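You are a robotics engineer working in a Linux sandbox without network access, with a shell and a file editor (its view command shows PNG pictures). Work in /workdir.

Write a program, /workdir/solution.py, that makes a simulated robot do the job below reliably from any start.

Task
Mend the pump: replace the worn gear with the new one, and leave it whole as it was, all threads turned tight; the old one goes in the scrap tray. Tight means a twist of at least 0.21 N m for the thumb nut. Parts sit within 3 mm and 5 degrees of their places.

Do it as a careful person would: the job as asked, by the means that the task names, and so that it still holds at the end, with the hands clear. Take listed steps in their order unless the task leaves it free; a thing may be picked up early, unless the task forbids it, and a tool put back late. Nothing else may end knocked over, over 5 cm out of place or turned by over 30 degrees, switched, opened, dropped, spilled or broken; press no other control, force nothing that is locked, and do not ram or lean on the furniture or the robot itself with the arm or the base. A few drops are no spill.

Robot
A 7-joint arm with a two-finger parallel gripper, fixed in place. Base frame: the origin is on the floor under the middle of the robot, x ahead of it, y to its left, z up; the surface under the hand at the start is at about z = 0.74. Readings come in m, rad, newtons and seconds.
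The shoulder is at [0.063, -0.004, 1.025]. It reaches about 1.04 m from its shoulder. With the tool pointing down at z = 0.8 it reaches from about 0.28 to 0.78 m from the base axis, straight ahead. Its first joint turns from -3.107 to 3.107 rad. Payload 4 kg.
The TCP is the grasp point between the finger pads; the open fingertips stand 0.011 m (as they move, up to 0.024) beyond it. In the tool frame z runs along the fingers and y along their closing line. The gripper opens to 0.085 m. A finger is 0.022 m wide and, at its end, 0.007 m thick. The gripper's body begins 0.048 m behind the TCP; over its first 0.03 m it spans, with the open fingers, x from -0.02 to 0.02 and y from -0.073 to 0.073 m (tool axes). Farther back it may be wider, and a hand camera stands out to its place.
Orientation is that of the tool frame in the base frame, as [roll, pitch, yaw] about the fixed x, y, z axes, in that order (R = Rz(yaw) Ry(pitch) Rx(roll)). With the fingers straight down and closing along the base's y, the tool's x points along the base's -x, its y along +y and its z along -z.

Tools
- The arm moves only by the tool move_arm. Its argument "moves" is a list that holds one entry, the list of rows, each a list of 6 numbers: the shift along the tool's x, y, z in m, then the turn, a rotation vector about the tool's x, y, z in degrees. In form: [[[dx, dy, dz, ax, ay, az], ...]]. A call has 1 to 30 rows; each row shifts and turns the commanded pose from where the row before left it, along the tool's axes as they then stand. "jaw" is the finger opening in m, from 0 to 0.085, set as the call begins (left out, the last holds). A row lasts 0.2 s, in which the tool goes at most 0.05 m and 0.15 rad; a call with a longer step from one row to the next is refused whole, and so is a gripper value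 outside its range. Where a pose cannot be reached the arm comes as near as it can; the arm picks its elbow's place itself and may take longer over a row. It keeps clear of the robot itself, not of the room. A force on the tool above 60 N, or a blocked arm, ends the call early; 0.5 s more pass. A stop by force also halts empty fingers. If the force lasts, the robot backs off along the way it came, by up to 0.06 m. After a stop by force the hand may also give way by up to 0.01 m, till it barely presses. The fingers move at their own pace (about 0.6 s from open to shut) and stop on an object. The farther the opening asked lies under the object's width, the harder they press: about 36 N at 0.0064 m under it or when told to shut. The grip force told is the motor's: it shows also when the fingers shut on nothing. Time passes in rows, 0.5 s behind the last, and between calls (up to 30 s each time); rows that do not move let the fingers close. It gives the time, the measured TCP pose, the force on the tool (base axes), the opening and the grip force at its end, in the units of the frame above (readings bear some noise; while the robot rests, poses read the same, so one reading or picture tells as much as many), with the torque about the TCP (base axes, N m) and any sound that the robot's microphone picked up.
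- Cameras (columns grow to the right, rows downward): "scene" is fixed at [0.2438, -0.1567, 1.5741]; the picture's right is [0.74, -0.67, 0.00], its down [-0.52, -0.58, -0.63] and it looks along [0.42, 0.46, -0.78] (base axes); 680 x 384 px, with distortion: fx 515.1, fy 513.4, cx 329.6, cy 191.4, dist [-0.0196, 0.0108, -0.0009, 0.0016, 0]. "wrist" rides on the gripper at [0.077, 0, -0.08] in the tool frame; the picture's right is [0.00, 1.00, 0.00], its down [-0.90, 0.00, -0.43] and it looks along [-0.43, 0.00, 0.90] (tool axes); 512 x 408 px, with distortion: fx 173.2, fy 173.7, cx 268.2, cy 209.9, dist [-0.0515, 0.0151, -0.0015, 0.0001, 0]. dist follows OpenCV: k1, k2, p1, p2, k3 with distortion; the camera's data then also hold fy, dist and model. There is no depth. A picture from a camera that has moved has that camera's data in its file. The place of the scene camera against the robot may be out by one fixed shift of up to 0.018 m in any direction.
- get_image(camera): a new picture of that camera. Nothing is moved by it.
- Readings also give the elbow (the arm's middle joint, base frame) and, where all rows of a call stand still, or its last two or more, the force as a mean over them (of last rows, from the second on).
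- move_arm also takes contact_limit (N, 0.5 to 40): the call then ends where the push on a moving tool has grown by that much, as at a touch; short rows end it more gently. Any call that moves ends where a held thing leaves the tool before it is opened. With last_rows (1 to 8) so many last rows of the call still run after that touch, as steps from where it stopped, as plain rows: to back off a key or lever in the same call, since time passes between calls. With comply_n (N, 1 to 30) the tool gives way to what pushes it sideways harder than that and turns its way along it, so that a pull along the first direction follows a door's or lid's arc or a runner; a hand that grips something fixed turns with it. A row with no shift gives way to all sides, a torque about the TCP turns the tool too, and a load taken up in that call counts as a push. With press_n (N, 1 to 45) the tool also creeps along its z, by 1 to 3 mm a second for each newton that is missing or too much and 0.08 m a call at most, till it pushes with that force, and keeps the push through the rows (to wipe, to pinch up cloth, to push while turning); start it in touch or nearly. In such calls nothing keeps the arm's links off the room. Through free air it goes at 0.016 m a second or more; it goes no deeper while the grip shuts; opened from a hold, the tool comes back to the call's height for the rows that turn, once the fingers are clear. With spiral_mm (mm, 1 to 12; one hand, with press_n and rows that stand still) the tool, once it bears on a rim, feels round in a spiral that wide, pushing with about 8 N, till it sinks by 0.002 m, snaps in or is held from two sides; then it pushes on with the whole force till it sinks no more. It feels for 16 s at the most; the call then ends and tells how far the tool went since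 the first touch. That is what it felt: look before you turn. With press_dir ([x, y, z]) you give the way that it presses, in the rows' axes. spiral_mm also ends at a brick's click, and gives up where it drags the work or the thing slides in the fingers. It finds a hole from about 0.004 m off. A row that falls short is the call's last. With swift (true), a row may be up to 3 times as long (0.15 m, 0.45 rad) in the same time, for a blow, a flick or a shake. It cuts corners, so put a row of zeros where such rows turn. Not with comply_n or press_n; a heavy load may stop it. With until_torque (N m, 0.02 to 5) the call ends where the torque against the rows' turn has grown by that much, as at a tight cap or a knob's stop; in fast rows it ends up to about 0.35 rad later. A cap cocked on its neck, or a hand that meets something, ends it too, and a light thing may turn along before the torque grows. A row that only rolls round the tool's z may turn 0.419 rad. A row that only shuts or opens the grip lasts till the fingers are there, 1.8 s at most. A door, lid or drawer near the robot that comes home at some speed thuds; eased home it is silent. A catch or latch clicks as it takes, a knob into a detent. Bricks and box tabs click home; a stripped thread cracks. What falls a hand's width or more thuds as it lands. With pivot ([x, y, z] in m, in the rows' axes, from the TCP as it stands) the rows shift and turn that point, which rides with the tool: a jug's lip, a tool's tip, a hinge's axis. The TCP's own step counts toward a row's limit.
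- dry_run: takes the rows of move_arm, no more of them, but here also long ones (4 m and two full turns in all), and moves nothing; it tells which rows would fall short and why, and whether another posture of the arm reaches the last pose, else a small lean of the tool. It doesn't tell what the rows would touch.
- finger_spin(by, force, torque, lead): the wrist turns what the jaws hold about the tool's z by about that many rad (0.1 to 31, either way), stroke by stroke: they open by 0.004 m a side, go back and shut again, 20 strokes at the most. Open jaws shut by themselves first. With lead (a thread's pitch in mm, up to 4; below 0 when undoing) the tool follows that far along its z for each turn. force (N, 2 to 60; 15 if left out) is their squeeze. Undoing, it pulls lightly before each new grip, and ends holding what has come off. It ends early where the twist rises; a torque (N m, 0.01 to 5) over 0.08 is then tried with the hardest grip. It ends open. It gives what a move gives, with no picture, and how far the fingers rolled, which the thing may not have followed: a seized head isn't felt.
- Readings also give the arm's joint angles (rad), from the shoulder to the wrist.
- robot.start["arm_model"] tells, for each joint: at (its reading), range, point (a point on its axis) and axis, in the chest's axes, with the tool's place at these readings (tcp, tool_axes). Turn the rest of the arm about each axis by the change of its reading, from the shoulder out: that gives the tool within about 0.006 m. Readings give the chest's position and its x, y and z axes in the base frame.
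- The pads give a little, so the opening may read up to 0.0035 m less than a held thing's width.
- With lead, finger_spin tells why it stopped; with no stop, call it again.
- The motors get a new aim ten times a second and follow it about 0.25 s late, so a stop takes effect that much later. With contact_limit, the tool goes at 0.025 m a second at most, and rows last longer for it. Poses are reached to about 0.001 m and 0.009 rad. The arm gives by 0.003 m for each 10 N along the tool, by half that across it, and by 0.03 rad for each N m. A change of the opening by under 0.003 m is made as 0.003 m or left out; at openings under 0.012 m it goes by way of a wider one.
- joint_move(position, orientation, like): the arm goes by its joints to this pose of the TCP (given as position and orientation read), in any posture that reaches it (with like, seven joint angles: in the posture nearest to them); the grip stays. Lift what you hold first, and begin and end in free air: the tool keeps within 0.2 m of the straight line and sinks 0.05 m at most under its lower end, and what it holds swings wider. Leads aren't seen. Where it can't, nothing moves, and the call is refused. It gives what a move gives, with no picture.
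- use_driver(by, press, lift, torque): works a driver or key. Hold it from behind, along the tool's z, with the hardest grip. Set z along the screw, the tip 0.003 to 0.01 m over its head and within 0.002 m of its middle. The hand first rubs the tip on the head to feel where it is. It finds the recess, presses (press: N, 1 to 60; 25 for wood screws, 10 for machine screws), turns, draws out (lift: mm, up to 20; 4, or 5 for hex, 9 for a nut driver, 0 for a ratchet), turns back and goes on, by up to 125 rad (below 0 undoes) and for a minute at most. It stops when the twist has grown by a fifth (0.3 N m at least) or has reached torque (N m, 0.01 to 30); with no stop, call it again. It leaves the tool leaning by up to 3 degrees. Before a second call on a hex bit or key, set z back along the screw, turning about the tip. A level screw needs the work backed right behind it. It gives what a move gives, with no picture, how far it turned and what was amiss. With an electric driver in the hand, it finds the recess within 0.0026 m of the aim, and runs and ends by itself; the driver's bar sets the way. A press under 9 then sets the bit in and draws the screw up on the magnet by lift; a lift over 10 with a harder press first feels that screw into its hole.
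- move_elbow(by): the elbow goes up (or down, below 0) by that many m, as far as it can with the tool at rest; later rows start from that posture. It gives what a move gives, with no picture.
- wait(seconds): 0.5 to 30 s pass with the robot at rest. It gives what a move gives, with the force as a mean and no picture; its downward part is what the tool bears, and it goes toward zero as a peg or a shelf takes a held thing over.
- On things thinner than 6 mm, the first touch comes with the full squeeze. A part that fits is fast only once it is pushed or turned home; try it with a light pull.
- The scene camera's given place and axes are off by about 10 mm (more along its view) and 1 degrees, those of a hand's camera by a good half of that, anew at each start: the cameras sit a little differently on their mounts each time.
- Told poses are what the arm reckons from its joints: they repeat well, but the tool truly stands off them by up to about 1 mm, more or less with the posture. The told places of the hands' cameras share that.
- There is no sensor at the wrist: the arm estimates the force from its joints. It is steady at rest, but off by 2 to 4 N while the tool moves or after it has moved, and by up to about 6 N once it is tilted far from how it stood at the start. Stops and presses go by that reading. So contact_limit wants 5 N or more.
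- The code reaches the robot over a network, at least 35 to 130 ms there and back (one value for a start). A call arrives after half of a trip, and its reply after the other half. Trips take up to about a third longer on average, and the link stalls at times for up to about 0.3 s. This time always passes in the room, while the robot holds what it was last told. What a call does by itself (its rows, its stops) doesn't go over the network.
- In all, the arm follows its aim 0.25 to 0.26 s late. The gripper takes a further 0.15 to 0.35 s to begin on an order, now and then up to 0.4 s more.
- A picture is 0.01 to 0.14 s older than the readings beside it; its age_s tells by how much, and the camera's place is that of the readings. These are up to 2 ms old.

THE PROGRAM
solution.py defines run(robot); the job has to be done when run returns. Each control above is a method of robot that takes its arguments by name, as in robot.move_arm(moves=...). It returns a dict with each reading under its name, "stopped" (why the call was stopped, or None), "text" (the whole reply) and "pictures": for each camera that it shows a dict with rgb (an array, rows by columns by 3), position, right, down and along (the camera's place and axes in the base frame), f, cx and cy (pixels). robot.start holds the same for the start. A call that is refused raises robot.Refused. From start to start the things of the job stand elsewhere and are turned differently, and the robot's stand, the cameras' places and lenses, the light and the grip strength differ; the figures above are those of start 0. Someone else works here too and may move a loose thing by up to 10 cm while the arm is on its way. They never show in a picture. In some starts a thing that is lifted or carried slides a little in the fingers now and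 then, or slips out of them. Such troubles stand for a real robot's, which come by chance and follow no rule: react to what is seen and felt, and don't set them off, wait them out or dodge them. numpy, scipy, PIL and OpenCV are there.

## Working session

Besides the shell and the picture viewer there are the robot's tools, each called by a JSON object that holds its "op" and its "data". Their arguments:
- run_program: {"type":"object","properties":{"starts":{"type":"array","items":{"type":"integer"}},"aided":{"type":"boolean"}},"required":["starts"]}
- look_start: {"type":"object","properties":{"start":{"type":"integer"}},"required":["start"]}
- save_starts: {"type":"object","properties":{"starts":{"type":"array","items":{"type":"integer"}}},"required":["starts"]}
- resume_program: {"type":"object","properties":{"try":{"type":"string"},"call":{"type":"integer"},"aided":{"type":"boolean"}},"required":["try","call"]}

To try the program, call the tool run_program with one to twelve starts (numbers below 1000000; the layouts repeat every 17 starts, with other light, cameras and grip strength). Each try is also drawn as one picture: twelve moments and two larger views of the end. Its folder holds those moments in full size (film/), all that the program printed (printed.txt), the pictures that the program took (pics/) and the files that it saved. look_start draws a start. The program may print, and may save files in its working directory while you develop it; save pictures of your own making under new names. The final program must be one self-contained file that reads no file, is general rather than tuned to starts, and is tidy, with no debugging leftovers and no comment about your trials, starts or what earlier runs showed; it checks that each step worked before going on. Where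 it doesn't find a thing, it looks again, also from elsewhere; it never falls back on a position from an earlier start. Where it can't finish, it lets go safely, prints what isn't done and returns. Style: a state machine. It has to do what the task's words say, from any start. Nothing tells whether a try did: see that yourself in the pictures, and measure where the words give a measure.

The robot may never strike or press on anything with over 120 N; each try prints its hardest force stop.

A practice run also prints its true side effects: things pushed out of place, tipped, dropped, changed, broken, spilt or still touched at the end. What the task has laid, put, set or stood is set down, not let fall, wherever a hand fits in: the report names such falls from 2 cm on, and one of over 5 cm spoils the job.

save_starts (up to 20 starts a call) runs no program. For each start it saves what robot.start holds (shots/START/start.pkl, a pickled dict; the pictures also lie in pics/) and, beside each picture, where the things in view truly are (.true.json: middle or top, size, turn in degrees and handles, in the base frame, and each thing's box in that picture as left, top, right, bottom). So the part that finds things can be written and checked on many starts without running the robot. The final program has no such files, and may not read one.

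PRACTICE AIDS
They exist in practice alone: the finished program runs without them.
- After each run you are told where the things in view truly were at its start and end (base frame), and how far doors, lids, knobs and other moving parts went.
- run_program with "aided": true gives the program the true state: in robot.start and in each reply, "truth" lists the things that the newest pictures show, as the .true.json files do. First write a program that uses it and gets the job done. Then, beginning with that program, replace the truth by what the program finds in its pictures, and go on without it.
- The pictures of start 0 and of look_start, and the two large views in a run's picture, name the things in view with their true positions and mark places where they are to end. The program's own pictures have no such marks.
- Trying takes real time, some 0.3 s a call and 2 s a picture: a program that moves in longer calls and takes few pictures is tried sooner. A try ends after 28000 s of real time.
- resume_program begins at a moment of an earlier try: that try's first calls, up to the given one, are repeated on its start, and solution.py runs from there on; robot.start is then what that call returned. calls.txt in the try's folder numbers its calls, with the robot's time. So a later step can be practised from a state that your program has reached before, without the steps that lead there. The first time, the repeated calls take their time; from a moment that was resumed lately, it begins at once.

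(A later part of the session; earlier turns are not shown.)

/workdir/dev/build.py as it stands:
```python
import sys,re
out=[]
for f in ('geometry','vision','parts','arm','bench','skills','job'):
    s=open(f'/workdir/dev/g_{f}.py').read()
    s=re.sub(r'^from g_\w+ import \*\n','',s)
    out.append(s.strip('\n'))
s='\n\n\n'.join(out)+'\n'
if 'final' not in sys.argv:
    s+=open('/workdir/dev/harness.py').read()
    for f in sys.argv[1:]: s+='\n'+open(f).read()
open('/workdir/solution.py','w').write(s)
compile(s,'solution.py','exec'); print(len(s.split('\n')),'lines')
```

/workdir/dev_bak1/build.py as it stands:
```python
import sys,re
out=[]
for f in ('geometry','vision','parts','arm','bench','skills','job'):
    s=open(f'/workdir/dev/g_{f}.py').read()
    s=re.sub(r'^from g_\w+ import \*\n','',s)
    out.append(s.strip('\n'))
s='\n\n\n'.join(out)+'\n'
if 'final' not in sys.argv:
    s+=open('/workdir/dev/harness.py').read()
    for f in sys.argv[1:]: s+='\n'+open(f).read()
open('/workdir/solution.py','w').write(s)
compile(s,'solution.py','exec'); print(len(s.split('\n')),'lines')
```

```bash
cd /workdir/dev; cat g_bench.py g_skills.py
```

```text
from g_arm import *
# ---------------------------------------------------------------- the bench: what is where, and how to get at it

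APPROACH = 0.045
LEAFLET_SLOPE = 2.7


class Bench:
    """Map of the table, and the choice of grasps, free places and ways that keep clear of what is on it."""

    def __init__(self, arm):
        self.arm = arm
        self.table = 0.74
        self.pump = None  # on the table, x along it and y away from the robot
        self.parts = []
        self.others = np.zeros((0, 3))  # points on the things that the job doesn't need
        self.spots = self.room = None  # places in front of the pump, and how far around each the mat is bare

    def on_pump(self, along=0.0, across=0.0, height=0.0):
        return apply(self.pump, [along, across, height])

    def seat(self, along, height):
        return self.pump @ frame((along, 0, height))

    def place_pump(self, place):
        yaw = yaw_of(place) + np.pi * (place[:3, 1] @ (place[:3, 3] - self.arm.shoulder) < 0)
        self.pump = frame([*place[:2, 3], self.table], yaw)

    def solids(self, without=None):
        parts = [part for part in self.parts if part not in (without, self.arm.load)]
        return np.concatenate([apply(self.pump, PUMP), *(apply(part.place, part.kind.solid) for part in parts)])

    def chart(self, views):
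        """Whatever else covers the mat is an obstacle: low, or behind the pump the leaflet that leans back."""
        cell = 0.004
        along, across = np.meshgrid(np.arange(-0.5, 0.5, cell), np.arange(-0.42, 0.36, cell), indexing="ij")
        grid = apply(self.pump, np.dstack([along, across, 0 * along]))
        layers = from_above(views, "thing", grid)
        mat = (layers < 0.4).any(0) | (from_above(views, "yellow", grid) > 0.8).any(0) & (across > -0.09)
        unknown = ~mat & (cKDTree(self.solids()[:, :2]).query(grid[..., :2], distance_upper_bound=0.02)[0] > 0.008)
        tall = ndimage.binary_opening(ndimage.binary_closing(unknown & (across > 0.05)), np.ones((12, 12)))
        tall = ndimage.binary_dilation(tall)
        low = grid[ndimage.binary_opening(unknown & np.isfinite(layers).any(0))]
        rise = np.minimum(tall.cumsum(1) * cell * LEAFLET_SLOPE, 0.27)
        self.others = np.concatenate([grid[tall] + rise[tall, None] * UP, low + 0.02 * UP, low + 0.01 * UP])
        front = across < -0.09
        self.spots, self.room = grid[front], ndimage.distance_transform_edt(np.pad(mat, 1))[1:-1, 1:-1][front] * cell

    def obstacles(self, without=None):
        return cKDTree(np.concatenate([self.others, self.solids(without)]))

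    def possible(self, part, place):
        """Whether a part could be at a place: not inside anything, and borne by something."""
        distances = self.obstacles(part).query(apply(place, part.kind.solid), distance_upper_bound=0.01)[0]
        lowest = part.kind.lowest(place) - self.table
        return lowest > -0.007 and (distances < 0.0025).mean() < 0.2 and min(lowest, distances.min()) < 0.008

    def gaps(self, pose, spheres, obstacles):
        """Distance of each sphere of the hand from the table and from the nearest obstacle."""
        centres = apply(tool_of(pose), spheres[:, :3])
        distances = obstacles.query(centres, distance_upper_bound=0.1)[0]
        return np.minimum(distances, centres[:, 2] - self.table) - spheres[:, 3]

    def trouble(self, pose, opening, obstacles):
        """Cost of a pose: none if it is roomy and near in heading, infinite if it is out of reach or hits something."""
        if not self.arm.reaches(pose):
            return np.inf
        spheres = hand_spheres(opening)
        gaps = self.gaps(pose, spheres, obstacles)
        if gaps.min() < 0.001 or self.gaps(backed(pose, APPROACH / 2), spheres, obstacles).min() < 0.001:
            return np.inf
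        cramped = np.maximum(0.008 + spheres[:, 3] / 2 - gaps, 0).sum()
        wound = max(abs(self.arm.posture(pose)[2]) - 2.5, 0)
        return 30 * cramped + 2 * wound + np.linalg.norm(pose[4:]) + 0.08 * abs(pose[3] - self.arm.aim[3])

    def best_grasp(self, part, place):
        """Cost, pose and grip of the best way to take a part that stands at a place."""
        obstacles = self.obstacles(part)
        best = np.inf, None, None
        for cost, bite, grip in sorted(part.kind.grasps(place), key=lambda grasp: grasp[0]):
            if cost < best[0] and bite[2, 2] < -0.55:
                pose = self.arm.unwound(pose_of(bite @ frame((BITE - fingertip(grip.width)) * UP)))
                cost += self.trouble(pose, grip.opening, obstacles)
                if cost < best[0] and self.arm.reaches(backed(pose, APPROACH)):
                    best = cost, pose, grip
        return best

    def releases(self, part, spot, floor, tilt):
        """Cost, pose and placement for each way to set the held part down at a spot with that tilt."""
        obstacles = self.obstacles()
        level = part.hold[1 if part.grip.low else 0, :3]  # the tool's axis that stays level
        spin = np.pi / 2 - np.arctan2(level[1], level[0])
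        for yaw, flip in itertools.product(turns(24), turns(2)):
            place = part.kind.resting(np.r_[spot[:2], yaw, tilt, spin + flip], floor)
            tool = place @ np.linalg.inv(part.hold)
            if tool[2, 2] < -0.5:
                pose = self.arm.unwound(pose_of(tool))
                cost = self.trouble(pose, part.grip.opening, obstacles)
                if cost < np.inf and self.arm.reaches(backed(pose, APPROACH)):
                    yield cost, pose, place

    def free_spot(self, near, radius):
        """The place nearest to a point, in front of the pump and in easy reach, with the mat bare around it."""
        room = np.minimum(self.room, cKDTree(self.solids()[:, :2]).query(self.spots[:, :2])[0])
        reach = np.linalg.norm(self.spots[:, :2] - self.arm.shoulder[:2], axis=1)
        faults = np.maximum(radius - room, 0) + np.maximum(abs(reach - 0.5) - 0.11, 0)
        return self.spots[(np.linalg.norm(self.spots - near, axis=1) + 10 * faults).argmin()]

    def shun(self, spot):
        self.room = np.minimum(self.room, np.linalg.norm(self.spots - spot, axis=1) - 0.04)

    def route(self, goal, opening):
        """Poses that lead to the goal as low and as straight as the obstacles allow."""
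        arm, obstacles, spheres = self.arm, self.obstacles(), hand_spheres(opening)
        if arm.load:
            spheres = np.r_[spheres, np.pad(apply(arm.load.hold, arm.load.kind.solid[::5]), [(0, 0), (0, 1)])]
        best = -np.inf, None
        for retreat, rise in itertools.product((0, 0.08, 0.16), (0.115, 0.135, 0.16, 0.2, 0.25)):
            first, last = (shifted(pose, max(self.table + rise - pose[2], 0) * UP) for pose in (arm.aim, goal))
            way = [first, *(shifted(pose, -retreat * self.pump[:3, 1]) for pose in (first, last) if retreat), last]
            way = [arm.within_reach(pose) for pose in way]
            gap = min(self.gaps(pose, spheres, obstacles).min()
                      for a, b in zip(way, way[1:]) for pose in np.linspace(a, b, 25))
            if gap > best[0] + 0.002:
                best = gap, [*way, goal]
            if gap > 0.015:
                break
        return best[1]
from g_bench import *
# ---------------------------------------------------------------- skills

SURE = 0.52  # likeness from which a part on the table counts as seen
FAINT = 0.38  # the same for a part on or against something, where its outline shows less
OPEN = 0.085


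class Worker:
    """Looking, picking, setting down and fitting."""

    def __init__(self, robot):
        self.robot = robot
        self.arm = Arm(robot)
        self.bench = Bench(self.arm)
        self.mount = np.zeros(6)  # how the hand camera sits off its told place: shift and turn

    def travel(self, goal, opening=OPEN):
        """Go through free air; a held part stays in the fingers, else they take the opening."""
        arm = self.arm
        if arm.load:
            stop = arm.move(*self.bench.route(goal, arm.load.grip.width))
        else:
            stop = arm.move(*self.bench.route(goal, opening), jaw=opening)
        if stop:
            raise Setback(f"the arm didn't get there ({stop})")

    def look(self):
        return View(self.robot.get_image(camera="wrist")["pictures"]["wrist"], self.mount)

    def look_down(self, point, offsets, rise=0.16):
        """Views of a point from above, one from each offset as far as the hand can get there."""
        arm, bench, views = self.arm, self.bench, []
        obstacles, height = bench.obstacles(), max(bench.table + rise, 2 * point[2] - bench.table + 0.05)
        for offset in offsets:
            ways = []
            for share, heading in itertools.product((1, 0.5, 0), arm.aim[3] + turns(12)):
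                position = point + share * offset - 0.045 * direction(heading)
                pose = arm.unwound(arm.within_reach(np.r_[position[:2], height, heading, 0, 0]))
                ways.append((bench.trouble(pose, OPEN, obstacles) - 2 * share, pose))
            cost, pose = min(ways, key=lambda way: way[0])
            if cost < np.inf:
                self.travel(pose)
                views.append(self.look())
        return views

    def look_around(self, point):
        return self.look_down(point, [0.08 * direction(yaw_of(self.bench.pump) + a - np.pi / 2) for a in turns(3)])

    def touch(self, point, above=0.025):
        """How far over a point the shut fingers feel a surface."""
        arm = self.arm
        pose = arm.unwound(np.r_[point + fingertip(0) * UP, arm.aim[3], 0, 0])
        if abs(arm.posture(pose)[2]) > 2.6:
            pose = arm.rolled(pose[:3], 0)
        self.travel(shifted(pose, above * UP), 0.001)
        arm.feel_to(shifted(pose, -0.012 * UP), 6)
        rise = arm.height - pose[2]
        arm.move(shifted(pose, above * UP))
        return rise

    def rise_of(self, part, above=0.025):
        """How far a part stands over its seat, by touch."""
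        return self.touch(apply(part.seat, part.kind.height * UP), above)

    def identify(self, part, views, centre, radius, anywhere=True):
        """Take the best match for a part in the views, on the table or else anywhere; tells whether there is one."""
        bench, kind = self.bench, part.kind
        others, solids = cKDTree(bench.others[:, :2]), cKDTree(bench.solids(part))

        def vacant(point):
            return min(others.query(point[:2])[0], solids.query(point)[0]) > 0.005

        def ranked(found, least, askew):
            return [(score - 0.07 * askew + 0.03 * (abs(place[2, 2] - part.place[2, 2]) < 0.1), place, askew)
                    for score, place in found
                    if score > least and vacant(kind.middle(place)) and bench.possible(part, place)]

        matches = ranked(search(views, kind, centre, radius, [bench.table], vacant), SURE, False) if views else []
        if anywhere and len(views) > 1 and not any(match[0] > CLEAR for match in matches):
            floors = bench.table + np.arange(0, 0.095, 0.01)
            found = [loosen(views, kind, part.place), *search(views, kind, centre, radius, floors, vacant)]
            matches += ranked(found, FAINT, True)
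        if matches:
            _, place, part.askew = max(matches, key=lambda match: match[0])
            part.place = oriented(views, place, part.place) if kind is COVER else place
        return bool(matches)

    def locate(self, part):
        """Find a part near its last known place, else anywhere in reach; gives the views that show it."""
        bench = self.bench
        stations = [bench.on_pump(u, v) for u in (0, -0.22, 0.22, -0.42, 0.42) for v in (0, -0.2)]
        stations = [point for point in stations if 0.3 < np.linalg.norm((point - self.arm.shoulder)[:2]) < 0.8]
        last = np.r_[part.middle[:2], bench.table] if part.kind.lowest(part.place) > bench.table + 0.01 else part.middle
        for point in [last, *sorted(stations, key=lambda station: np.linalg.norm(station - last))]:
            views = self.look_around(point)
            if self.identify(part, views, point, 0.2):
                if np.linalg.norm((part.middle - point)[:2]) < 0.05:
                    return views
                views = self.look_around(part.middle)
                if self.identify(part, views, part.middle, 0.05):
                    return views
            elif point is last and part.seat is not None and np.linalg.norm((last - part.seat[:3, 3])[:2]) < 0.05:
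                rise = self.rise_of(part, 0.045)
                if -0.0025 < rise < 0.03:
                    part.place, part.askew = frame(rise * UP) @ part.seat, True
                    return []
        raise Setback(f"{part} isn't to be seen")

    def approach(self, part):
        """Bring the open fingers before the best grasp on a part, and give its pose and grip."""
        _, pose, grip = self.bench.best_grasp(part, part.place)
        if pose is None:
            raise Setback(f"the hand doesn't fit in at {part}")
        hover = backed(pose, APPROACH)
        if np.abs(hover - self.arm.aim).max() > 0.02 or abs(self.arm.reading["grip_width"] - grip.opening) > 0.003:
            self.travel(hover, grip.opening)
        self.arm.steady(hover)
        return pose, grip

    def still_there(self, part, views):
        """From the approach: check and sharpen what the views showed of a part."""
        near = self.look()
        return (self.identify(part, [*views, near], part.middle, 0.02)
                and likeness([near], part.kind.bodies, part.place) > 0.2)

    def pick(self, part):
        """Take a part from wherever it is by now, unless the hand holds it already."""
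        arm = self.arm
        if arm.load is part:
            return
        for _ in range(3):
            views = [] if part.seated else self.locate(part)
            self.approach(part)
            if not views or self.still_there(part, views):
                break
        else:
            raise Setback(f"{part} isn't where it was seen")
        pose, grip = self.approach(part)
        if arm.feel_to(pose, 8) > 0.004:
            raise Setback(f"the fingers met something on the way to {part}")
        if not arm.close_on(grip):
            raise Setback(f"the fingers missed {part}")
        hold = np.linalg.inv(tool_of(arm.measured())) @ part.place
        if grip.low:  # the pads centre the part and turn it square to them
            along = hold[:3, 0 if part.kind is COVER else 2]
            centre = apply(hold, (grip.low + BITE) * UP)
            hold = frame(centre * [0, -1, 0]) @ turned(np.cross(along, along * [1, 0, 1]), centre) @ hold
        self.lift(part, hold, grip)

    def lift(self, part, hold, grip):
        """Raise a gripped part gently off the table, or till it is clear of the pump."""
        arm, lowest = self.arm, part.kind.lowest(part.place) - self.bench.table
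        part.hold, part.grip, arm.load = hold, grip, part
        rise = 0.03 if lowest < 0.008 else max(STUD_TOP + 0.01 - lowest, 0.015)
        if arm.feel_to(arm.within_reach(shifted(arm.aim, rise * UP)), 15) > 0.005:
            arm.load = None
            raise Setback(f"{part} is stuck")

    def release(self, place):
        """Open, note where the part now is, and back away from it."""
        arm = self.arm
        part, arm.load = arm.load, None
        part.place = place
        arm.jaw(part.grip.opening)
        arm.move(backed(arm.aim, APPROACH))

    def lower(self, pose, place):
        """From above a pose: set the held part down till it bears, and let go."""
        if self.arm.feel_to(shifted(pose, -0.012 * UP)) > 0.021:
            self.bench.shun(place[:3, 3])
            raise Setback(f"{self.arm.load} met something on the way down")
        self.release(place)

    def park(self, near):
        """Set the held part on a free place: upright, or failing that so that the next grasp can turn it further."""
        bench, part = self.bench, self.arm.load
        spot = bench.free_spot(near, 0.1 if part.kind is COVER or part.hold[2, 2] > -0.9 else 0.06)
        for tilt in (0, np.pi / 2, np.pi):
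            ways = sorted(bench.releases(part, spot, bench.table, tilt), key=lambda way: way[0])
            if tilt:
                ways = [(cost + bench.best_grasp(part, place)[0], pose, place) for cost, pose, place in ways[:16]]
            elif part.kind is COVER:
                ways = [(cost - place[:3, 0] @ part.seat[:3, 0], pose, place) for cost, pose, place in ways]
            if ways:
                _, pose, place = min(ways, key=lambda way: way[0])
                self.travel(shifted(pose, 0.025 * UP))
                return self.lower(pose, place)
        bench.shun(spot)
        raise Setback(f"there is no way to set {part} down")

    def put_aside(self, part, near):
        """Bring a part to stand upright on a free place, over as many grasps as that takes."""
        for _ in range(5):
            self.pick(part)
            self.park(near)
            if part.place[2, 2] > 0.99:
                return
        raise Setback(f"{part} doesn't stand up")

    def fetch(self, part):
        """Get a part into the hand along its axis, standing it up in the open first if it takes that."""
        for _ in range(4):
            self.pick(part)
            if part.grip.width == part.kind.grips[0].width and part.hold[2, 2] < -0.997 and not part.askew:
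                return
            self.put_aside(part, self.bench.on_pump(0, -0.15))
        raise Setback(f"{part} can't be held upright")

    def check_hold(self):
        """See how the held gear is turned, and whether it has slid between the pads."""
        part, view = self.arm.load, self.look()
        tool, bite = tool_of(self.arm.measured()), (fingertip(part.grip.width) - BITE) * UP

        def slid(x):
            return frame((x[0], 0, x[1])) @ turned((0, x[2], 0), bite) @ part.hold @ frame(yaw=x[3])

        def shows(x):
            return likeness([view], part.kind.bodies, tool @ slid(x))

        fits = [fit([view], part.kind.bodies, lambda x: tool @ slid(x), [0, 0, 0, spin], [0.001, 0.001, 0.01, 0.1],
                    (8, 5, 3, 2, 2)) for spin in (0, -TOOTH / 3, TOOTH / 3)]
        best = max(fits, key=shows)
        if shows(best) > SURE:
            part.hold = slid(best if np.hypot(*best[:2]) > 0.0015 else best * [0, 0, 0, 1])

    def home_pose(self, place):
        """The pose in which the held part is at a place."""
        return self.arm.unwound(pose_of(place @ np.linalg.inv(self.arm.load.hold)))

    def present(self, place):
        """Hold the part over a place on the pump, clear of the studs."""
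        pose = shifted(self.home_pose(place), (self.bench.table + STUD_TOP + 0.012 - place[2, 3]) * UP)
        if np.abs(pose - self.arm.aim).max() > 0.02:
            self.travel(pose)
        self.arm.steady(pose)

    def insert(self, pose, force):
        """Lower the held part toward a pose, feeling round for the way in if it hangs; tells how far it stays over."""
        arm = self.arm
        arm.feel_to(shifted(arm.aim, (pose[2] - 0.004 - arm.aim[2]) * UP))
        if arm.height - pose[2] > 0.003:
            arm.move(arm.aim, arm.aim, arm.aim, bound=True, press_n=force, spiral_mm=4)
        return arm.height - pose[2]
```

```bash
cd /workdir/dev; cat g_job.py; cat /workdir/tools/lg.sh; ls /workdir /workdir/runs /workdir/tools
```

```text
from g_skills import *
# ---------------------------------------------------------------- the job

STROKE = 5.0  # of the wrist, in rad
TWIST = 0.4  # N m, well over what counts as tight
PATIENCE = 5  # setbacks that one step may have


class State(Enum):
    FIND_PUMP = auto()
    SURVEY = auto()
    REMOVE_NUTS = auto()
    REMOVE_COVER = auto()
    FIND_WORN_GEAR = auto()
    SCRAP_WORN_GEAR = auto()
    FIT_NEW_GEAR = auto()
    FIT_COVER = auto()
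    FIT_NUTS = auto()
    TIGHTEN_NUTS = auto()
    CHECK = auto()
    DONE = auto()


class Repair(Worker):
    """The state machine. Each state has a method of its name that does one step, checks it and gives the next state.

    After a setback the hand gets clear and the state is entered again; it takes up the work as it then finds it."""

    def __init__(self, robot):
        super().__init__(robot)
        self.cover = self.tray = self.new = self.worn = self.kept = None
        self.nuts = []
        self.pending = []  # the nuts that the present state has yet to deal with

    # -- finding everything

    def find_pump(self):
        arm, bench = self.arm, self.bench
        arm.elbow_up()
        floors = [bench.table + COVER_SEAT]
        for bearing in (0.9, -0.9, 0):
            scene = View(self.robot.get_image(camera="scene")["pictures"]["scene"])
            for score, place in search([scene], COVER, arm.shoulder, 0.85, floors)[:4:3]:
                if score > 0.4:
                    pose = arm.rolled(np.r_[place[:2, 3], bench.table + 0.24], 1.5)
                    arm.move(arm.within_reach(shifted(pose, -0.05 * direction(pose[3]))), jaw=OPEN)
                    found = search([self.look()], COVER, place[:3, 3], 0.15, floors)
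                    if found and found[0][0] > 0.25:
                        bench.place_pump(found[0][1])
                        return State.SURVEY
            arm.move(arm.rolled(arm.shoulder + 0.4 * direction(bearing) + 0.05 * UP, 0))
        raise Setback("the pump isn't to be seen")

    def tour(self, stops):
        """Views from stops given as along, across and height from the pump, and roll."""
        arm, bench, views = self.arm, self.bench, []
        for *position, roll in stops:
            pose = np.r_[bench.on_pump(*position), yaw_of(bench.pump) + np.pi / 2 + roll, 0, 0]
            arm.move(arm.unwound(arm.within_reach(pose)), jaw=OPEN)
            views.append(self.look())
        return views

    def calibrate(self, views):
        """Fit the pump's place and the camera's mount together."""
        bench = self.bench
        bodies = [([COVER.corners + COVER_SEAT * UP], "blue"), (PLATE, "thing"),
                  ([piece + [side * STUD, 0, NUT_SEAT] for piece in NUT.pieces for side in (-1, 1)], "dark")]

        def place_of(x):
            self.mount[:] = x[3:]
            return frame([*x[:2], bench.table], x[2])

        start = np.r_[bench.pump[:2, 3], yaw_of(bench.pump), self.mount]
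        spread = [0.02, 0.02, 0.1, *[0.01] * 6]
        place = place_of(fit(views, bodies, place_of, start, spread, (24, 18, 12, 8, 5, 3, 2, 2)))
        if likeness(views, bodies[:1], place) < 0.4:
            self.mount[:] = 0
            raise Setback("the pictures of the pump don't agree")
        bench.pump = place

    def survey(self):
        """Look at the pump from all sides and feel its height, find the tray and the new gear, and map the table."""
        bench = self.bench
        around = [(0.03 * np.sin(roll), -0.03 * np.cos(roll), 0.145, roll) for roll in (2.3, 0.8, -0.8, -2.3)]
        over = [(u, v, 0.21, 0) for u, v in ((-0.2, -0.04), (-0.12, -0.2), (0.12, -0.2), (0.2, -0.04), (0, -0.04))]
        farther = [(u, v, 0.3, 0) for u, v in ((0.35, -0.15), (0, -0.25), (-0.35, -0.15), (0, -0.1))]
        views = self.tour(around[:2] + over + around[2:])
        self.calibrate(views)
        bench.table += self.touch(bench.on_pump(height=NUT_SEAT))
        self.calibrate(views)
        self.cover = Part(COVER, seat=bench.seat(0, COVER_SEAT))
        self.nuts = [Part(NUT, seat=bench.seat(side * STUD, NUT_SEAT)) for side in (-1, 1)]
        self.tray, self.new = Part(TRAY, bench.pump), Part(NEW_GEAR, bench.pump)
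        bench.parts = [self.cover, *self.nuts]
        for part in (self.tray, self.new):
            if not self.identify(part, views, bench.on_pump(), 0.42, anywhere=False):
                views += self.tour(farther)
                if not self.identify(part, views, bench.on_pump(), 0.6, anywhere=False):
                    raise Setback(f"{part} isn't to be seen")
            bench.parts.append(part)
        bench.chart(views)
        self.pending = list(self.nuts)
        return State.REMOVE_NUTS

    # -- working a nut on its stud

    def nut_pose(self, nut, rise, roll):
        """Pose that grips a nut which is so far up its stud."""
        return self.arm.rolled(apply(nut.seat, (rise + NUT_GRIP.low + fingertip(NUT_GRIP.width)) * UP), roll)

    def grip_nut(self, pose):
        """Grip a nut on its stud: anew after rolling back, or else coming from above."""
        arm = self.arm
        if np.linalg.norm(pose[:3] - arm.measured()[:3]) < 0.008:
            arm.jaw(NUT_GRIP.opening)
            arm.move(shifted(arm.aim, (pose[2] - arm.aim[2]) * UP))
            arm.move(shifted(arm.aim, roll=pose[3] - arm.aim[3]))
            arm.steady(pose)
        else:
            self.travel(shifted(pose, 0.03 * UP), NUT_GRIP.opening)
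            arm.steady(shifted(pose, 0.03 * UP))
            if arm.feel_to(pose, 8) > 0.004:
                raise Setback("the fingers met something on the way to the thumb nut")
        if not arm.close_on(NUT_GRIP):
            raise Setback("the fingers missed the thumb nut")

    def stroke(self, angle, **options):
        """Turn the gripped nut along its thread; above 0 undoes. Tells what stopped it."""
        return self.arm.move(shifted(self.arm.aim, angle * LEAD * UP, angle), bound=True, **options)

    def comes_off(self):
        """Whether the gripped nut follows a light pull."""
        before = self.arm.height
        self.arm.move(shifted(self.arm.aim, 0.005 * UP), bound=True)
        return self.arm.height - before > 0.0035

    def unscrew(self, nut):
        rise = self.rise_of(nut)
        if rise < -0.003:
            nut.place = nut.seat.copy()
            raise Setback("the thumb nut isn't on its stud")
        for _ in range(14):
            self.grip_nut(self.nut_pose(nut, rise, -STROKE / 2))
            stop = self.stroke(STROKE)
            if stop:
                raise Setback(f"the thumb nut doesn't turn ({stop})")
            rise = min(rise + STROKE * LEAD, 0.008)
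            if self.comes_off():
                return self.lift(nut, frame((NUT_GRIP.low + fingertip(NUT_GRIP.width)) * UP, 0, np.pi), NUT_GRIP)
        raise Setback("the thumb nut doesn't come off")

    def start_thread(self, nut):
        arm = self.arm
        self.fetch(nut)
        place = nut.seat @ frame(yaw=self.nut_pose(nut, 0, STROKE / 2)[3] - self.home_pose(nut.seat)[3])
        self.present(place)
        if self.insert(self.home_pose(place), 6) > 0.012:
            raise Setback("the thumb nut doesn't find its stud")
        self.stroke(-STROKE, press_n=5)
        if self.comes_off():
            raise Setback("the thumb nut doesn't take the thread")
        self.release(nut.seat)

    def run_down(self, nut):
        """Screw a nut to within a short turn of the cover."""
        rise = self.rise_of(nut)
        if not -0.002 < rise < 0.009:
            nut.place = nut.seat.copy()
            raise Setback("the thumb nut isn't on its stud")
        while rise > 5 * LEAD:
            self.grip_nut(self.nut_pose(nut, rise, STROKE / 2))
            angle = min(STROKE, rise / LEAD - 4)
            rise -= angle * LEAD
            if self.stroke(-angle, until_torque=0.3):
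                break
        self.arm.jaw(NUT_GRIP.opening)

    # -- taking the pump apart

    def remove_nuts(self):
        nut = self.pending[0]
        if nut.seated:
            self.unscrew(nut)
        self.put_aside(nut, self.bench.on_pump((-0.13, 0.13)[self.nuts.index(nut)], -0.12))
        self.pending.remove(nut)
        return State.REMOVE_NUTS if self.pending else State.REMOVE_COVER

    def remove_cover(self):
        self.put_aside(self.cover, self.bench.on_pump(0, -0.14))
        return State.FIND_WORN_GEAR

    def teeth(self, seat, views, colour):
        """What the views show of a colour at even steps round the ring of teeth of a gear in its seat."""
        face = (GEAR_FACE - GEAR_SEAT) * UP
        ring = [[face + radius * direction(a) for a in turns(120)] for radius in (0.0145, 0.0155, 0.0165)]
        return np.nanmean(from_above(views, colour, apply(seat, ring)), (0, 1))

    def find_worn_gear(self):
        bench = self.bench
        views = self.look_down(bench.on_pump(), [0 * UP], 0.13)
        seats = [bench.seat(side * BORE, GEAR_SEAT) for side in (-1, 1)]
        rust = [self.teeth(seat, views, "brown").mean() for seat in seats]
        if not abs(rust[1] - rust[0]) > 0.08:
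            raise Setback("it isn't clear which gear is worn")
        self.kept, self.worn = Part(NEW_GEAR, seat=seats[np.argmin(rust)]), Part(WORN_GEAR, seat=seats[np.argmax(rust)])
        self.new.seat = self.worn.seat
        bench.parts += [self.kept, self.worn]
        return State.SCRAP_WORN_GEAR

    def scrapped(self):
        """Whether the worn gear is seen to lie in the tray."""
        self.locate(self.worn)
        self.identify(self.tray, [self.look()], self.tray.middle, 0.13)
        x, y, _ = apply(np.linalg.inv(self.tray.place), self.worn.middle)
        return abs(x) < 0.052 and abs(y) < 0.032 and WORN_GEAR.lowest(self.worn.place) < self.bench.table + 0.012

    def lay_in_tray(self):
        bench, tray = self.bench, self.tray
        for _ in range(4):
            ways = [(cost + 3 * tilt + 5 * abs(along), pose, place)
                    for tilt in (0, 0.25, 0.53, 1.57, 2.08) for along in (0, -0.02, 0.02) for cost, pose, place
                    in bench.releases(self.worn, apply(tray.place, [along, 0, 0]), bench.table + TRAY_FLOOR, tilt)]
            if not ways:
                raise Setback("the hand doesn't fit in at the scrap tray")
            _, pose, place = min(ways, key=lambda way: way[0])
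            self.travel(shifted(pose, 0.04 * UP))
            expected = cKDTree(apply(tray.place, TRAY.corners))
            if not self.identify(tray, [self.look()], tray.middle, 0.13):
                self.locate(tray)
            if expected.query(apply(tray.place, TRAY.corners))[0].max() < 0.006:
                return self.lower(pose, place)
        raise Setback("the scrap tray isn't where it was seen")

    def scrap_worn_gear(self):
        for _ in range(3):
            if not self.worn.seated and self.scrapped():
                return State.CHECK if self.new.seated else State.FIT_NEW_GEAR
            self.pick(self.worn)
            self.lay_in_tray()
        raise Setback("the worn gear doesn't stay in the tray")

    # -- putting it together

    def fit_new_gear(self):
        arm, bench, gear = self.arm, self.bench, self.new
        views = self.look_down(self.kept.seat[:3, 3], [0 * UP], 0.13)
        mesh = TOOTH / 2 - np.angle(self.teeth(self.kept.seat, views, "light") @ np.exp(10j * turns(120))) / 10
        self.fetch(gear)

        def awkwardness(place):
            return bench.trouble(shifted(self.home_pose(place), 0.003 * UP), gear.grip.opening, obstacles)

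        obstacles = bench.obstacles()
        place = min((gear.seat @ frame(yaw=mesh + a) for a in turns(10)), key=awkwardness)
        self.present(place)
        self.check_hold()
        for turn in (0, TOOTH / 3, -TOOTH / 3):
            self.present(place @ frame(yaw=turn))
            if self.insert(self.home_pose(place), 8) < 0.006:
                return self.confirm(gear, 0.003, State.FIT_COVER)
            arm.feel_to(shifted(arm.aim, 0.03 * UP), 15)
        raise Setback("the new gear doesn't go in")

    def fit_cover(self):
        self.fetch(self.cover)
        for _ in range(3):
            self.present(self.cover.seat)
            if self.insert(self.home_pose(self.cover.seat), 10) < 0.008:
                self.pending = list(self.nuts)
                return self.confirm(self.cover, 0.002, State.FIT_NUTS)
            self.arm.feel_to(shifted(self.arm.aim, 0.03 * UP), 15)
        raise Setback("the cover doesn't go on")

    def confirm(self, part, slack, state):
        """Let go of a fitted part and feel that it is down in its seat; then the given state follows."""
        self.release(part.seat.copy())
        if abs(self.rise_of(part)) > slack:
            raise Setback(f"{part} isn't seated")
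        part.place = part.seat
        return state

    def fit_nuts(self):
        nut = self.pending[0]
        if not nut.seated:
            self.start_thread(nut)
        self.run_down(nut)
        self.pending.remove(nut)
        if self.pending:
            return State.FIT_NUTS
        self.pending = self.nuts[::-1]
        return State.TIGHTEN_NUTS

    def tighten_nuts(self):
        """A nut is tight when a further go reaches the twist without turning it, and it is down on the cover."""
        arm, nut = self.arm, self.pending[0]
        self.grip_nut(self.nut_pose(nut, 0.001, 0.5))
        for _ in range(8):
            stop = arm.call(self.robot.finger_spin, by=12, lead=2000 * np.pi * LEAD, torque=TWIST, force=30)
            if "torque asked for" in stop and abs(arm.reading["fingers rolled"]) < 0.5:
                break
        else:
            raise Setback("the thumb nut doesn't get tight")
        arm.move(shifted(arm.aim, 0.035 * UP), jaw=NUT_GRIP.opening)
        if abs(self.rise_of(nut)) > 0.002:
            raise Setback("the thumb nut is tight but not down on the cover")
        self.pending.remove(nut)
        return State.TIGHTEN_NUTS if self.pending else State.CHECK

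    def check(self):
        """The worn gear must still be in the tray; the hand ends high over the table."""
        if not self.scrapped():
            return State.SCRAP_WORN_GEAR
        self.travel(self.arm.rolled(self.bench.on_pump(0, -0.15, 0.25), 0))
        return State.DONE

    # -- running it

    def get_clear(self):
        """After a setback: draw back upward, and set down whatever the hand holds."""
        arm = self.arm
        for _ in range(4):
            try:
                if not arm.load:
                    arm.jaw(min(arm.reading["grip_width"] + 0.012, OPEN))
                rise = max(self.bench.table + 0.14 - arm.aim[2], 0)
                arm.feel_to(arm.within_reach(shifted(arm.aim, rise * UP)), 15)
                return self.park(self.bench.on_pump(0, -0.15)) if arm.load else None
            except (Setback, self.robot.Refused) as setback:
                print(f"While getting clear: {setback}")
        if arm.load:
            arm.feel_to(np.r_[arm.aim[:2], self.bench.table, arm.aim[3:]])
            self.release(tool_of(arm.aim) @ arm.load.hold)

    def run(self):
        state, setbacks = State.FIND_PUMP, Counter()
        while state is not State.DONE:
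            try:
                state = getattr(self, state.name.lower())()
            except (Setback, self.robot.Refused) as setback:
                print(f"{state.name}: {setback}")
                self.get_clear()
                setbacks[state] += 1
                if setbacks[state] > PATIENCE:
                    print("Not done:", ", ".join(s.name for s in State if state.value <= s.value < State.DONE.value))
                    return
        print("The pump is mended and the worn gear lies in the scrap tray.")


def run(robot):
    Repair(robot).run()
#!/bin/bash
# lg.sh run from-pattern [n-lines]
awk -v p="$2" 'f||$0~p{f=1;print}' /workdir/runs/$1/log.txt | sed -e 's/; the commanded p.*//' -e 's/the force on the tool changed by as much as was asked/TOUCH/' -e "s/'contact_limit'/cl/" -e 's/ q3=[-0-9.]*//' -e 's/ o=\[[^,]*, [^,]*, \([^]]*\)\]/ h=\1/' -e 's/  */ /g' | cut -c1-${4:-210} | head -${3:-60}
/workdir:
dev
dev_bak1
pics
runs
shots
solution.py
start0
tools
view

/workdir/runs:
002_start1
004_start0
005_start0
006_start0
007_start0
008_start0
009_start0
010_start0
011_start0
012_start0
013_start0
014_start0
016_start12
016_start13
016_start14
016_start15
016_start3
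016_start4
016_start6
016_start9
017_start19
017_start3
018_start13
018_start14
018_start3
018_start4
019_start13
019_start14
019_start3
019_start4
020_start0
020_start12
020_start14
020_start2
021_start1
021_start10
021_start11
021_start14
021_start16
021_start21
021_start22
021_start23
021_start26
021_start5
021_start7
021_start8
022_start1
022_start11
022_start13
022_start14
022_start16
022_start22
022_start5
022_start8

/workdir/tools:
lg.sh
m.py
```

```bash
cd /workdir/dev; python3 build.py; grep -h "fing" /workdir/runs/020_start12/log.txt | tail -8; grep -n "fingers rolled" /workdir/dev_bak1/*.py | head
```

```text
1366 lines
!! SETBACK the cover slipped out of the fingers
  [273] fing {'by': 12, 'lead': 1.25, 'torque': 0.4, 'force': 30} t=609.4 p=[ 0.4033 -0.6102  0.8326] o=[3.138, -0.002, -0.752] q7=0.22 q3=-0.3 F=[0.9, -3.2, -0.8] Mz=0.01 w=0.0408 the twist at the wrist rose to the torque asked for fingers rolled: 4.259
  [274] fing {'by': 12, 'lead': 1.25, 'torque': 0.4, 'force': 30} t=621.5 p=[ 0.4031 -0.61    0.8326] o=[-3.142, 0.0, -0.852] q7=0.13 q3=-0.3 F=[-0.8, -2.4, -1.5] Mz=-0.08 w=0.0408 the twist at the wrist rose to the torque asked for fingers rolled: 0.017
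  [338] fing {'by': 12, 'lead': 1.25, 'torque': 0.4, 'force': 30} t=801.0 p=[ 0.2953 -0.6101  0.8357] o=[-3.14, -0.002, -1.15] q7=-0.03 q3=-0.2 F=[-0.8, -2.8, -0.2] Mz=0.0 w=0.0408 the twist at the wrist rose to the torque asked for fingers rolled: 0.367
/workdir/dev_bak1/g_job.py:293:            if "torque asked for" in stop and abs(arm.reading["fingers rolled"]) < 0.5:
/workdir/dev_bak1/harness.py:23:                    *[l for l in r['text'].split('\n') if l.startswith(('the tool went','fingers rolled','out of reach','sound','heard')) or 'thud' in l or 'crack' in l or 'click' in l])
```

{"op": "run_program", "data": {"starts": [17,36,37,47], "aided": true}}

```text
start 17: the program ran to its end; ended at 1640 s after 801 calls; force stops 0; side effects: none; picture: runs/023_start17/film.png
truly, at the start (base frame, m): new gear middle [0.671, 0.121, 0.765], turned 166.0 degrees; pump gasket middle [0.61, 0.25, 0.791], turned -90.0 degrees; pump cover middle [0.61, 0.25, 0.797], turned -90.0 degrees; thumb nut middle [0.61, 0.304, 0.817], turned -90.0 degrees; thumb nut middle [0.61, 0.196, 0.817], turned -90.0 degrees; scrap tray top [0.7, 0.01, 0.744], turned -90.0 degrees; scrap tray middle [0.7, 0.01, 0.752], turned -90.0 degrees; leaflet middle [0.808, 0.342, 0.873], turned -90.0 degrees
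truly, at the end (base frame, m): pump gasket middle [0.61, 0.25, 0.791], turned -90.0 degrees; pump cover middle [0.61, 0.251, 0.797], turned -90.0 degrees; thumb nut middle [0.61, 0.304, 0.817], turned 64.0 degrees; thumb nut middle [0.61, 0.196, 0.817], turned -147.0 degrees; worn gear middle [0.7, 0.01, 0.769], turned -72.0 degrees; scrap tray top [0.7, 0.01, 0.744], turned -90.0 degrees; leaflet middle [0.808, 0.342, 0.873], turned -90.0 degrees; scrap tray middle [0.7, 0.01, 0.752], turned -90.0 degrees
SCRAP_WORN_GEAR: the worn gear isn't to be seen
SCRAP_WORN_GEAR: the worn gear isn't to be seen
CHECK: the worn gear isn't to be seen
CHECK: the worn gear isn't to be seen
CHECK: the worn gear isn't to be seen
CHECK: the worn gear isn't to be seen
The pump is mended and the worn gear lies in the scrap tray.

start 36: the program ran to its end; ended at 1135 s after 624 calls; force stops 0; side effects: none; picture: runs/023_start36/film.png
truly, at the start (base frame, m): new gear middle [0.689, 0.311, 0.765], turned 0.0 degrees; pump gasket middle [0.61, 0.25, 0.791], turned -90.0 degrees; pump cover middle [0.61, 0.25, 0.797], turned -90.0 degrees; thumb nut middle [0.61, 0.304, 0.817], turned -90.0 degrees; thumb nut middle [0.61, 0.196, 0.817], turned -90.0 degrees; scrap tray top [0.679, 0.043, 0.744], turned 180.0 degrees
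truly, at the end (base frame, m): steel gear middle [0.61, 0.266, 0.779], turned -90.0 degrees; new gear middle [0.689, 0.311, 0.765], turned 0.0 degrees; pump gasket middle [0.61, 0.25, 0.791], turned -90.0 degrees; pump cover middle [0.458, 0.25, 0.751], turned -90.0 degrees; thumb nut middle [0.489, 0.382, 0.749], turned 34.0 degrees; thumb nut middle [0.49, 0.122, 0.749], turned 24.0 degrees; worn gear middle [0.679, 0.043, 0.769], turned -72.0 degrees; scrap tray top [0.679, 0.043, 0.744], turned 180.0 degrees
SCRAP_WORN_GEAR: the worn gear isn't to be seen
SCRAP_WORN_GEAR: the worn gear isn't to be seen
SCRAP_WORN_GEAR: the worn gear isn't to be seen
SCRAP_WORN_GEAR: the worn gear isn't to be seen
SCRAP_WORN_GEAR: the worn gear isn't to be seen
SCRAP_WORN_GEAR: the worn gear isn't to be seen
Not done: SCRAP_WORN_GEAR, FIT_NEW_GEAR, FIT_COVER, FIT_NUTS, TIGHTEN_NUTS, CHECK

start 37: the program ran to its end; ended at 1003 s after 539 calls; force stops 0; side effects: none; picture: runs/023_start37/film.png
truly, at the start (base frame, m): new gear middle [0.621, -0.039, 0.764], turned -160.0 degrees; pump gasket middle [0.61, 0.2, 0.791], turned -90.0 degrees; pump cover middle [0.61, 0.2, 0.797], turned -90.0 degrees; thumb nut middle [0.61, 0.254, 0.817], turned -90.0 degrees; thumb nut middle [0.61, 0.146, 0.817], turned -90.0 degrees; scrap tray top [0.7, -0.04, 0.744], turned -90.0 degrees
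truly, at the end (base frame, m): steel gear middle [0.61, 0.216, 0.779], turned -90.0 degrees; new gear middle [0.621, -0.039, 0.764], turned -160.0 degrees; pump gasket middle [0.61, 0.2, 0.791], turned -90.0 degrees; pump cover middle [0.459, 0.2, 0.751], turned -90.0 degrees; thumb nut middle [0.489, 0.332, 0.749], turned 37.0 degrees; thumb nut middle [0.489, 0.072, 0.749], turned 36.0 degrees; worn gear middle [0.699, -0.039, 0.769], turned -72.0 degrees; scrap tray top [0.7, -0.04, 0.744], turned -90.0 degrees
SCRAP_WORN_GEAR: the worn gear isn't to be seen
SCRAP_WORN_GEAR: the worn gear isn't to be seen
SCRAP_WORN_GEAR: the worn gear isn't to be seen
SCRAP_WORN_GEAR: the worn gear isn't to be seen
SCRAP_WORN_GEAR: the worn gear isn't to be seen
SCRAP_WORN_GEAR: the worn gear isn't to be seen
Not done: SCRAP_WORN_GEAR, FIT_NEW_GEAR, FIT_COVER, FIT_NUTS, TIGHTEN_NUTS, CHECK

start 47: the program ran to its end; ended at 1138 s after 442 calls; force stops 0; side effects: none; picture: runs/023_start47/film.png
truly, at the start (base frame, m): new gear middle [0.539, 0.098, 0.764], turned 141.0 degrees; pump gasket middle [0.61, 0.3, 0.791], turned -90.0 degrees; pump cover middle [0.61, 0.3, 0.797], turned -90.0 degrees; thumb nut middle [0.61, 0.354, 0.817], turned -90.0 degrees; thumb nut middle [0.61, 0.246, 0.817], turned -90.0 degrees; scrap tray top [0.654, 0.06, 0.744], turned 81.0 degrees; scrap tray middle [0.654, 0.06, 0.752], turned 81.0 degrees
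truly, at the end (base frame, m): pump gasket middle [0.61, 0.3, 0.791], turned -90.0 degrees; pump cover middle [0.61, 0.3, 0.797], turned -90.0 degrees; thumb nut middle [0.61, 0.354, 0.817], turned -143.0 degrees; thumb nut middle [0.61, 0.246, 0.817], turned 50.0 degrees; worn gear middle [0.655, 0.061, 0.769], turned -72.0 degrees; scrap tray top [0.654, 0.06, 0.744], turned 81.0 degrees; scrap tray middle [0.654, 0.06, 0.752], turned 81.0 degrees; leaflet middle [0.816, 0.394, 0.873], turned -83.0 degrees
SCRAP_WORN_GEAR: the worn gear isn't to be seen
The pump is mended and the worn gear lies in the scrap tray.
```

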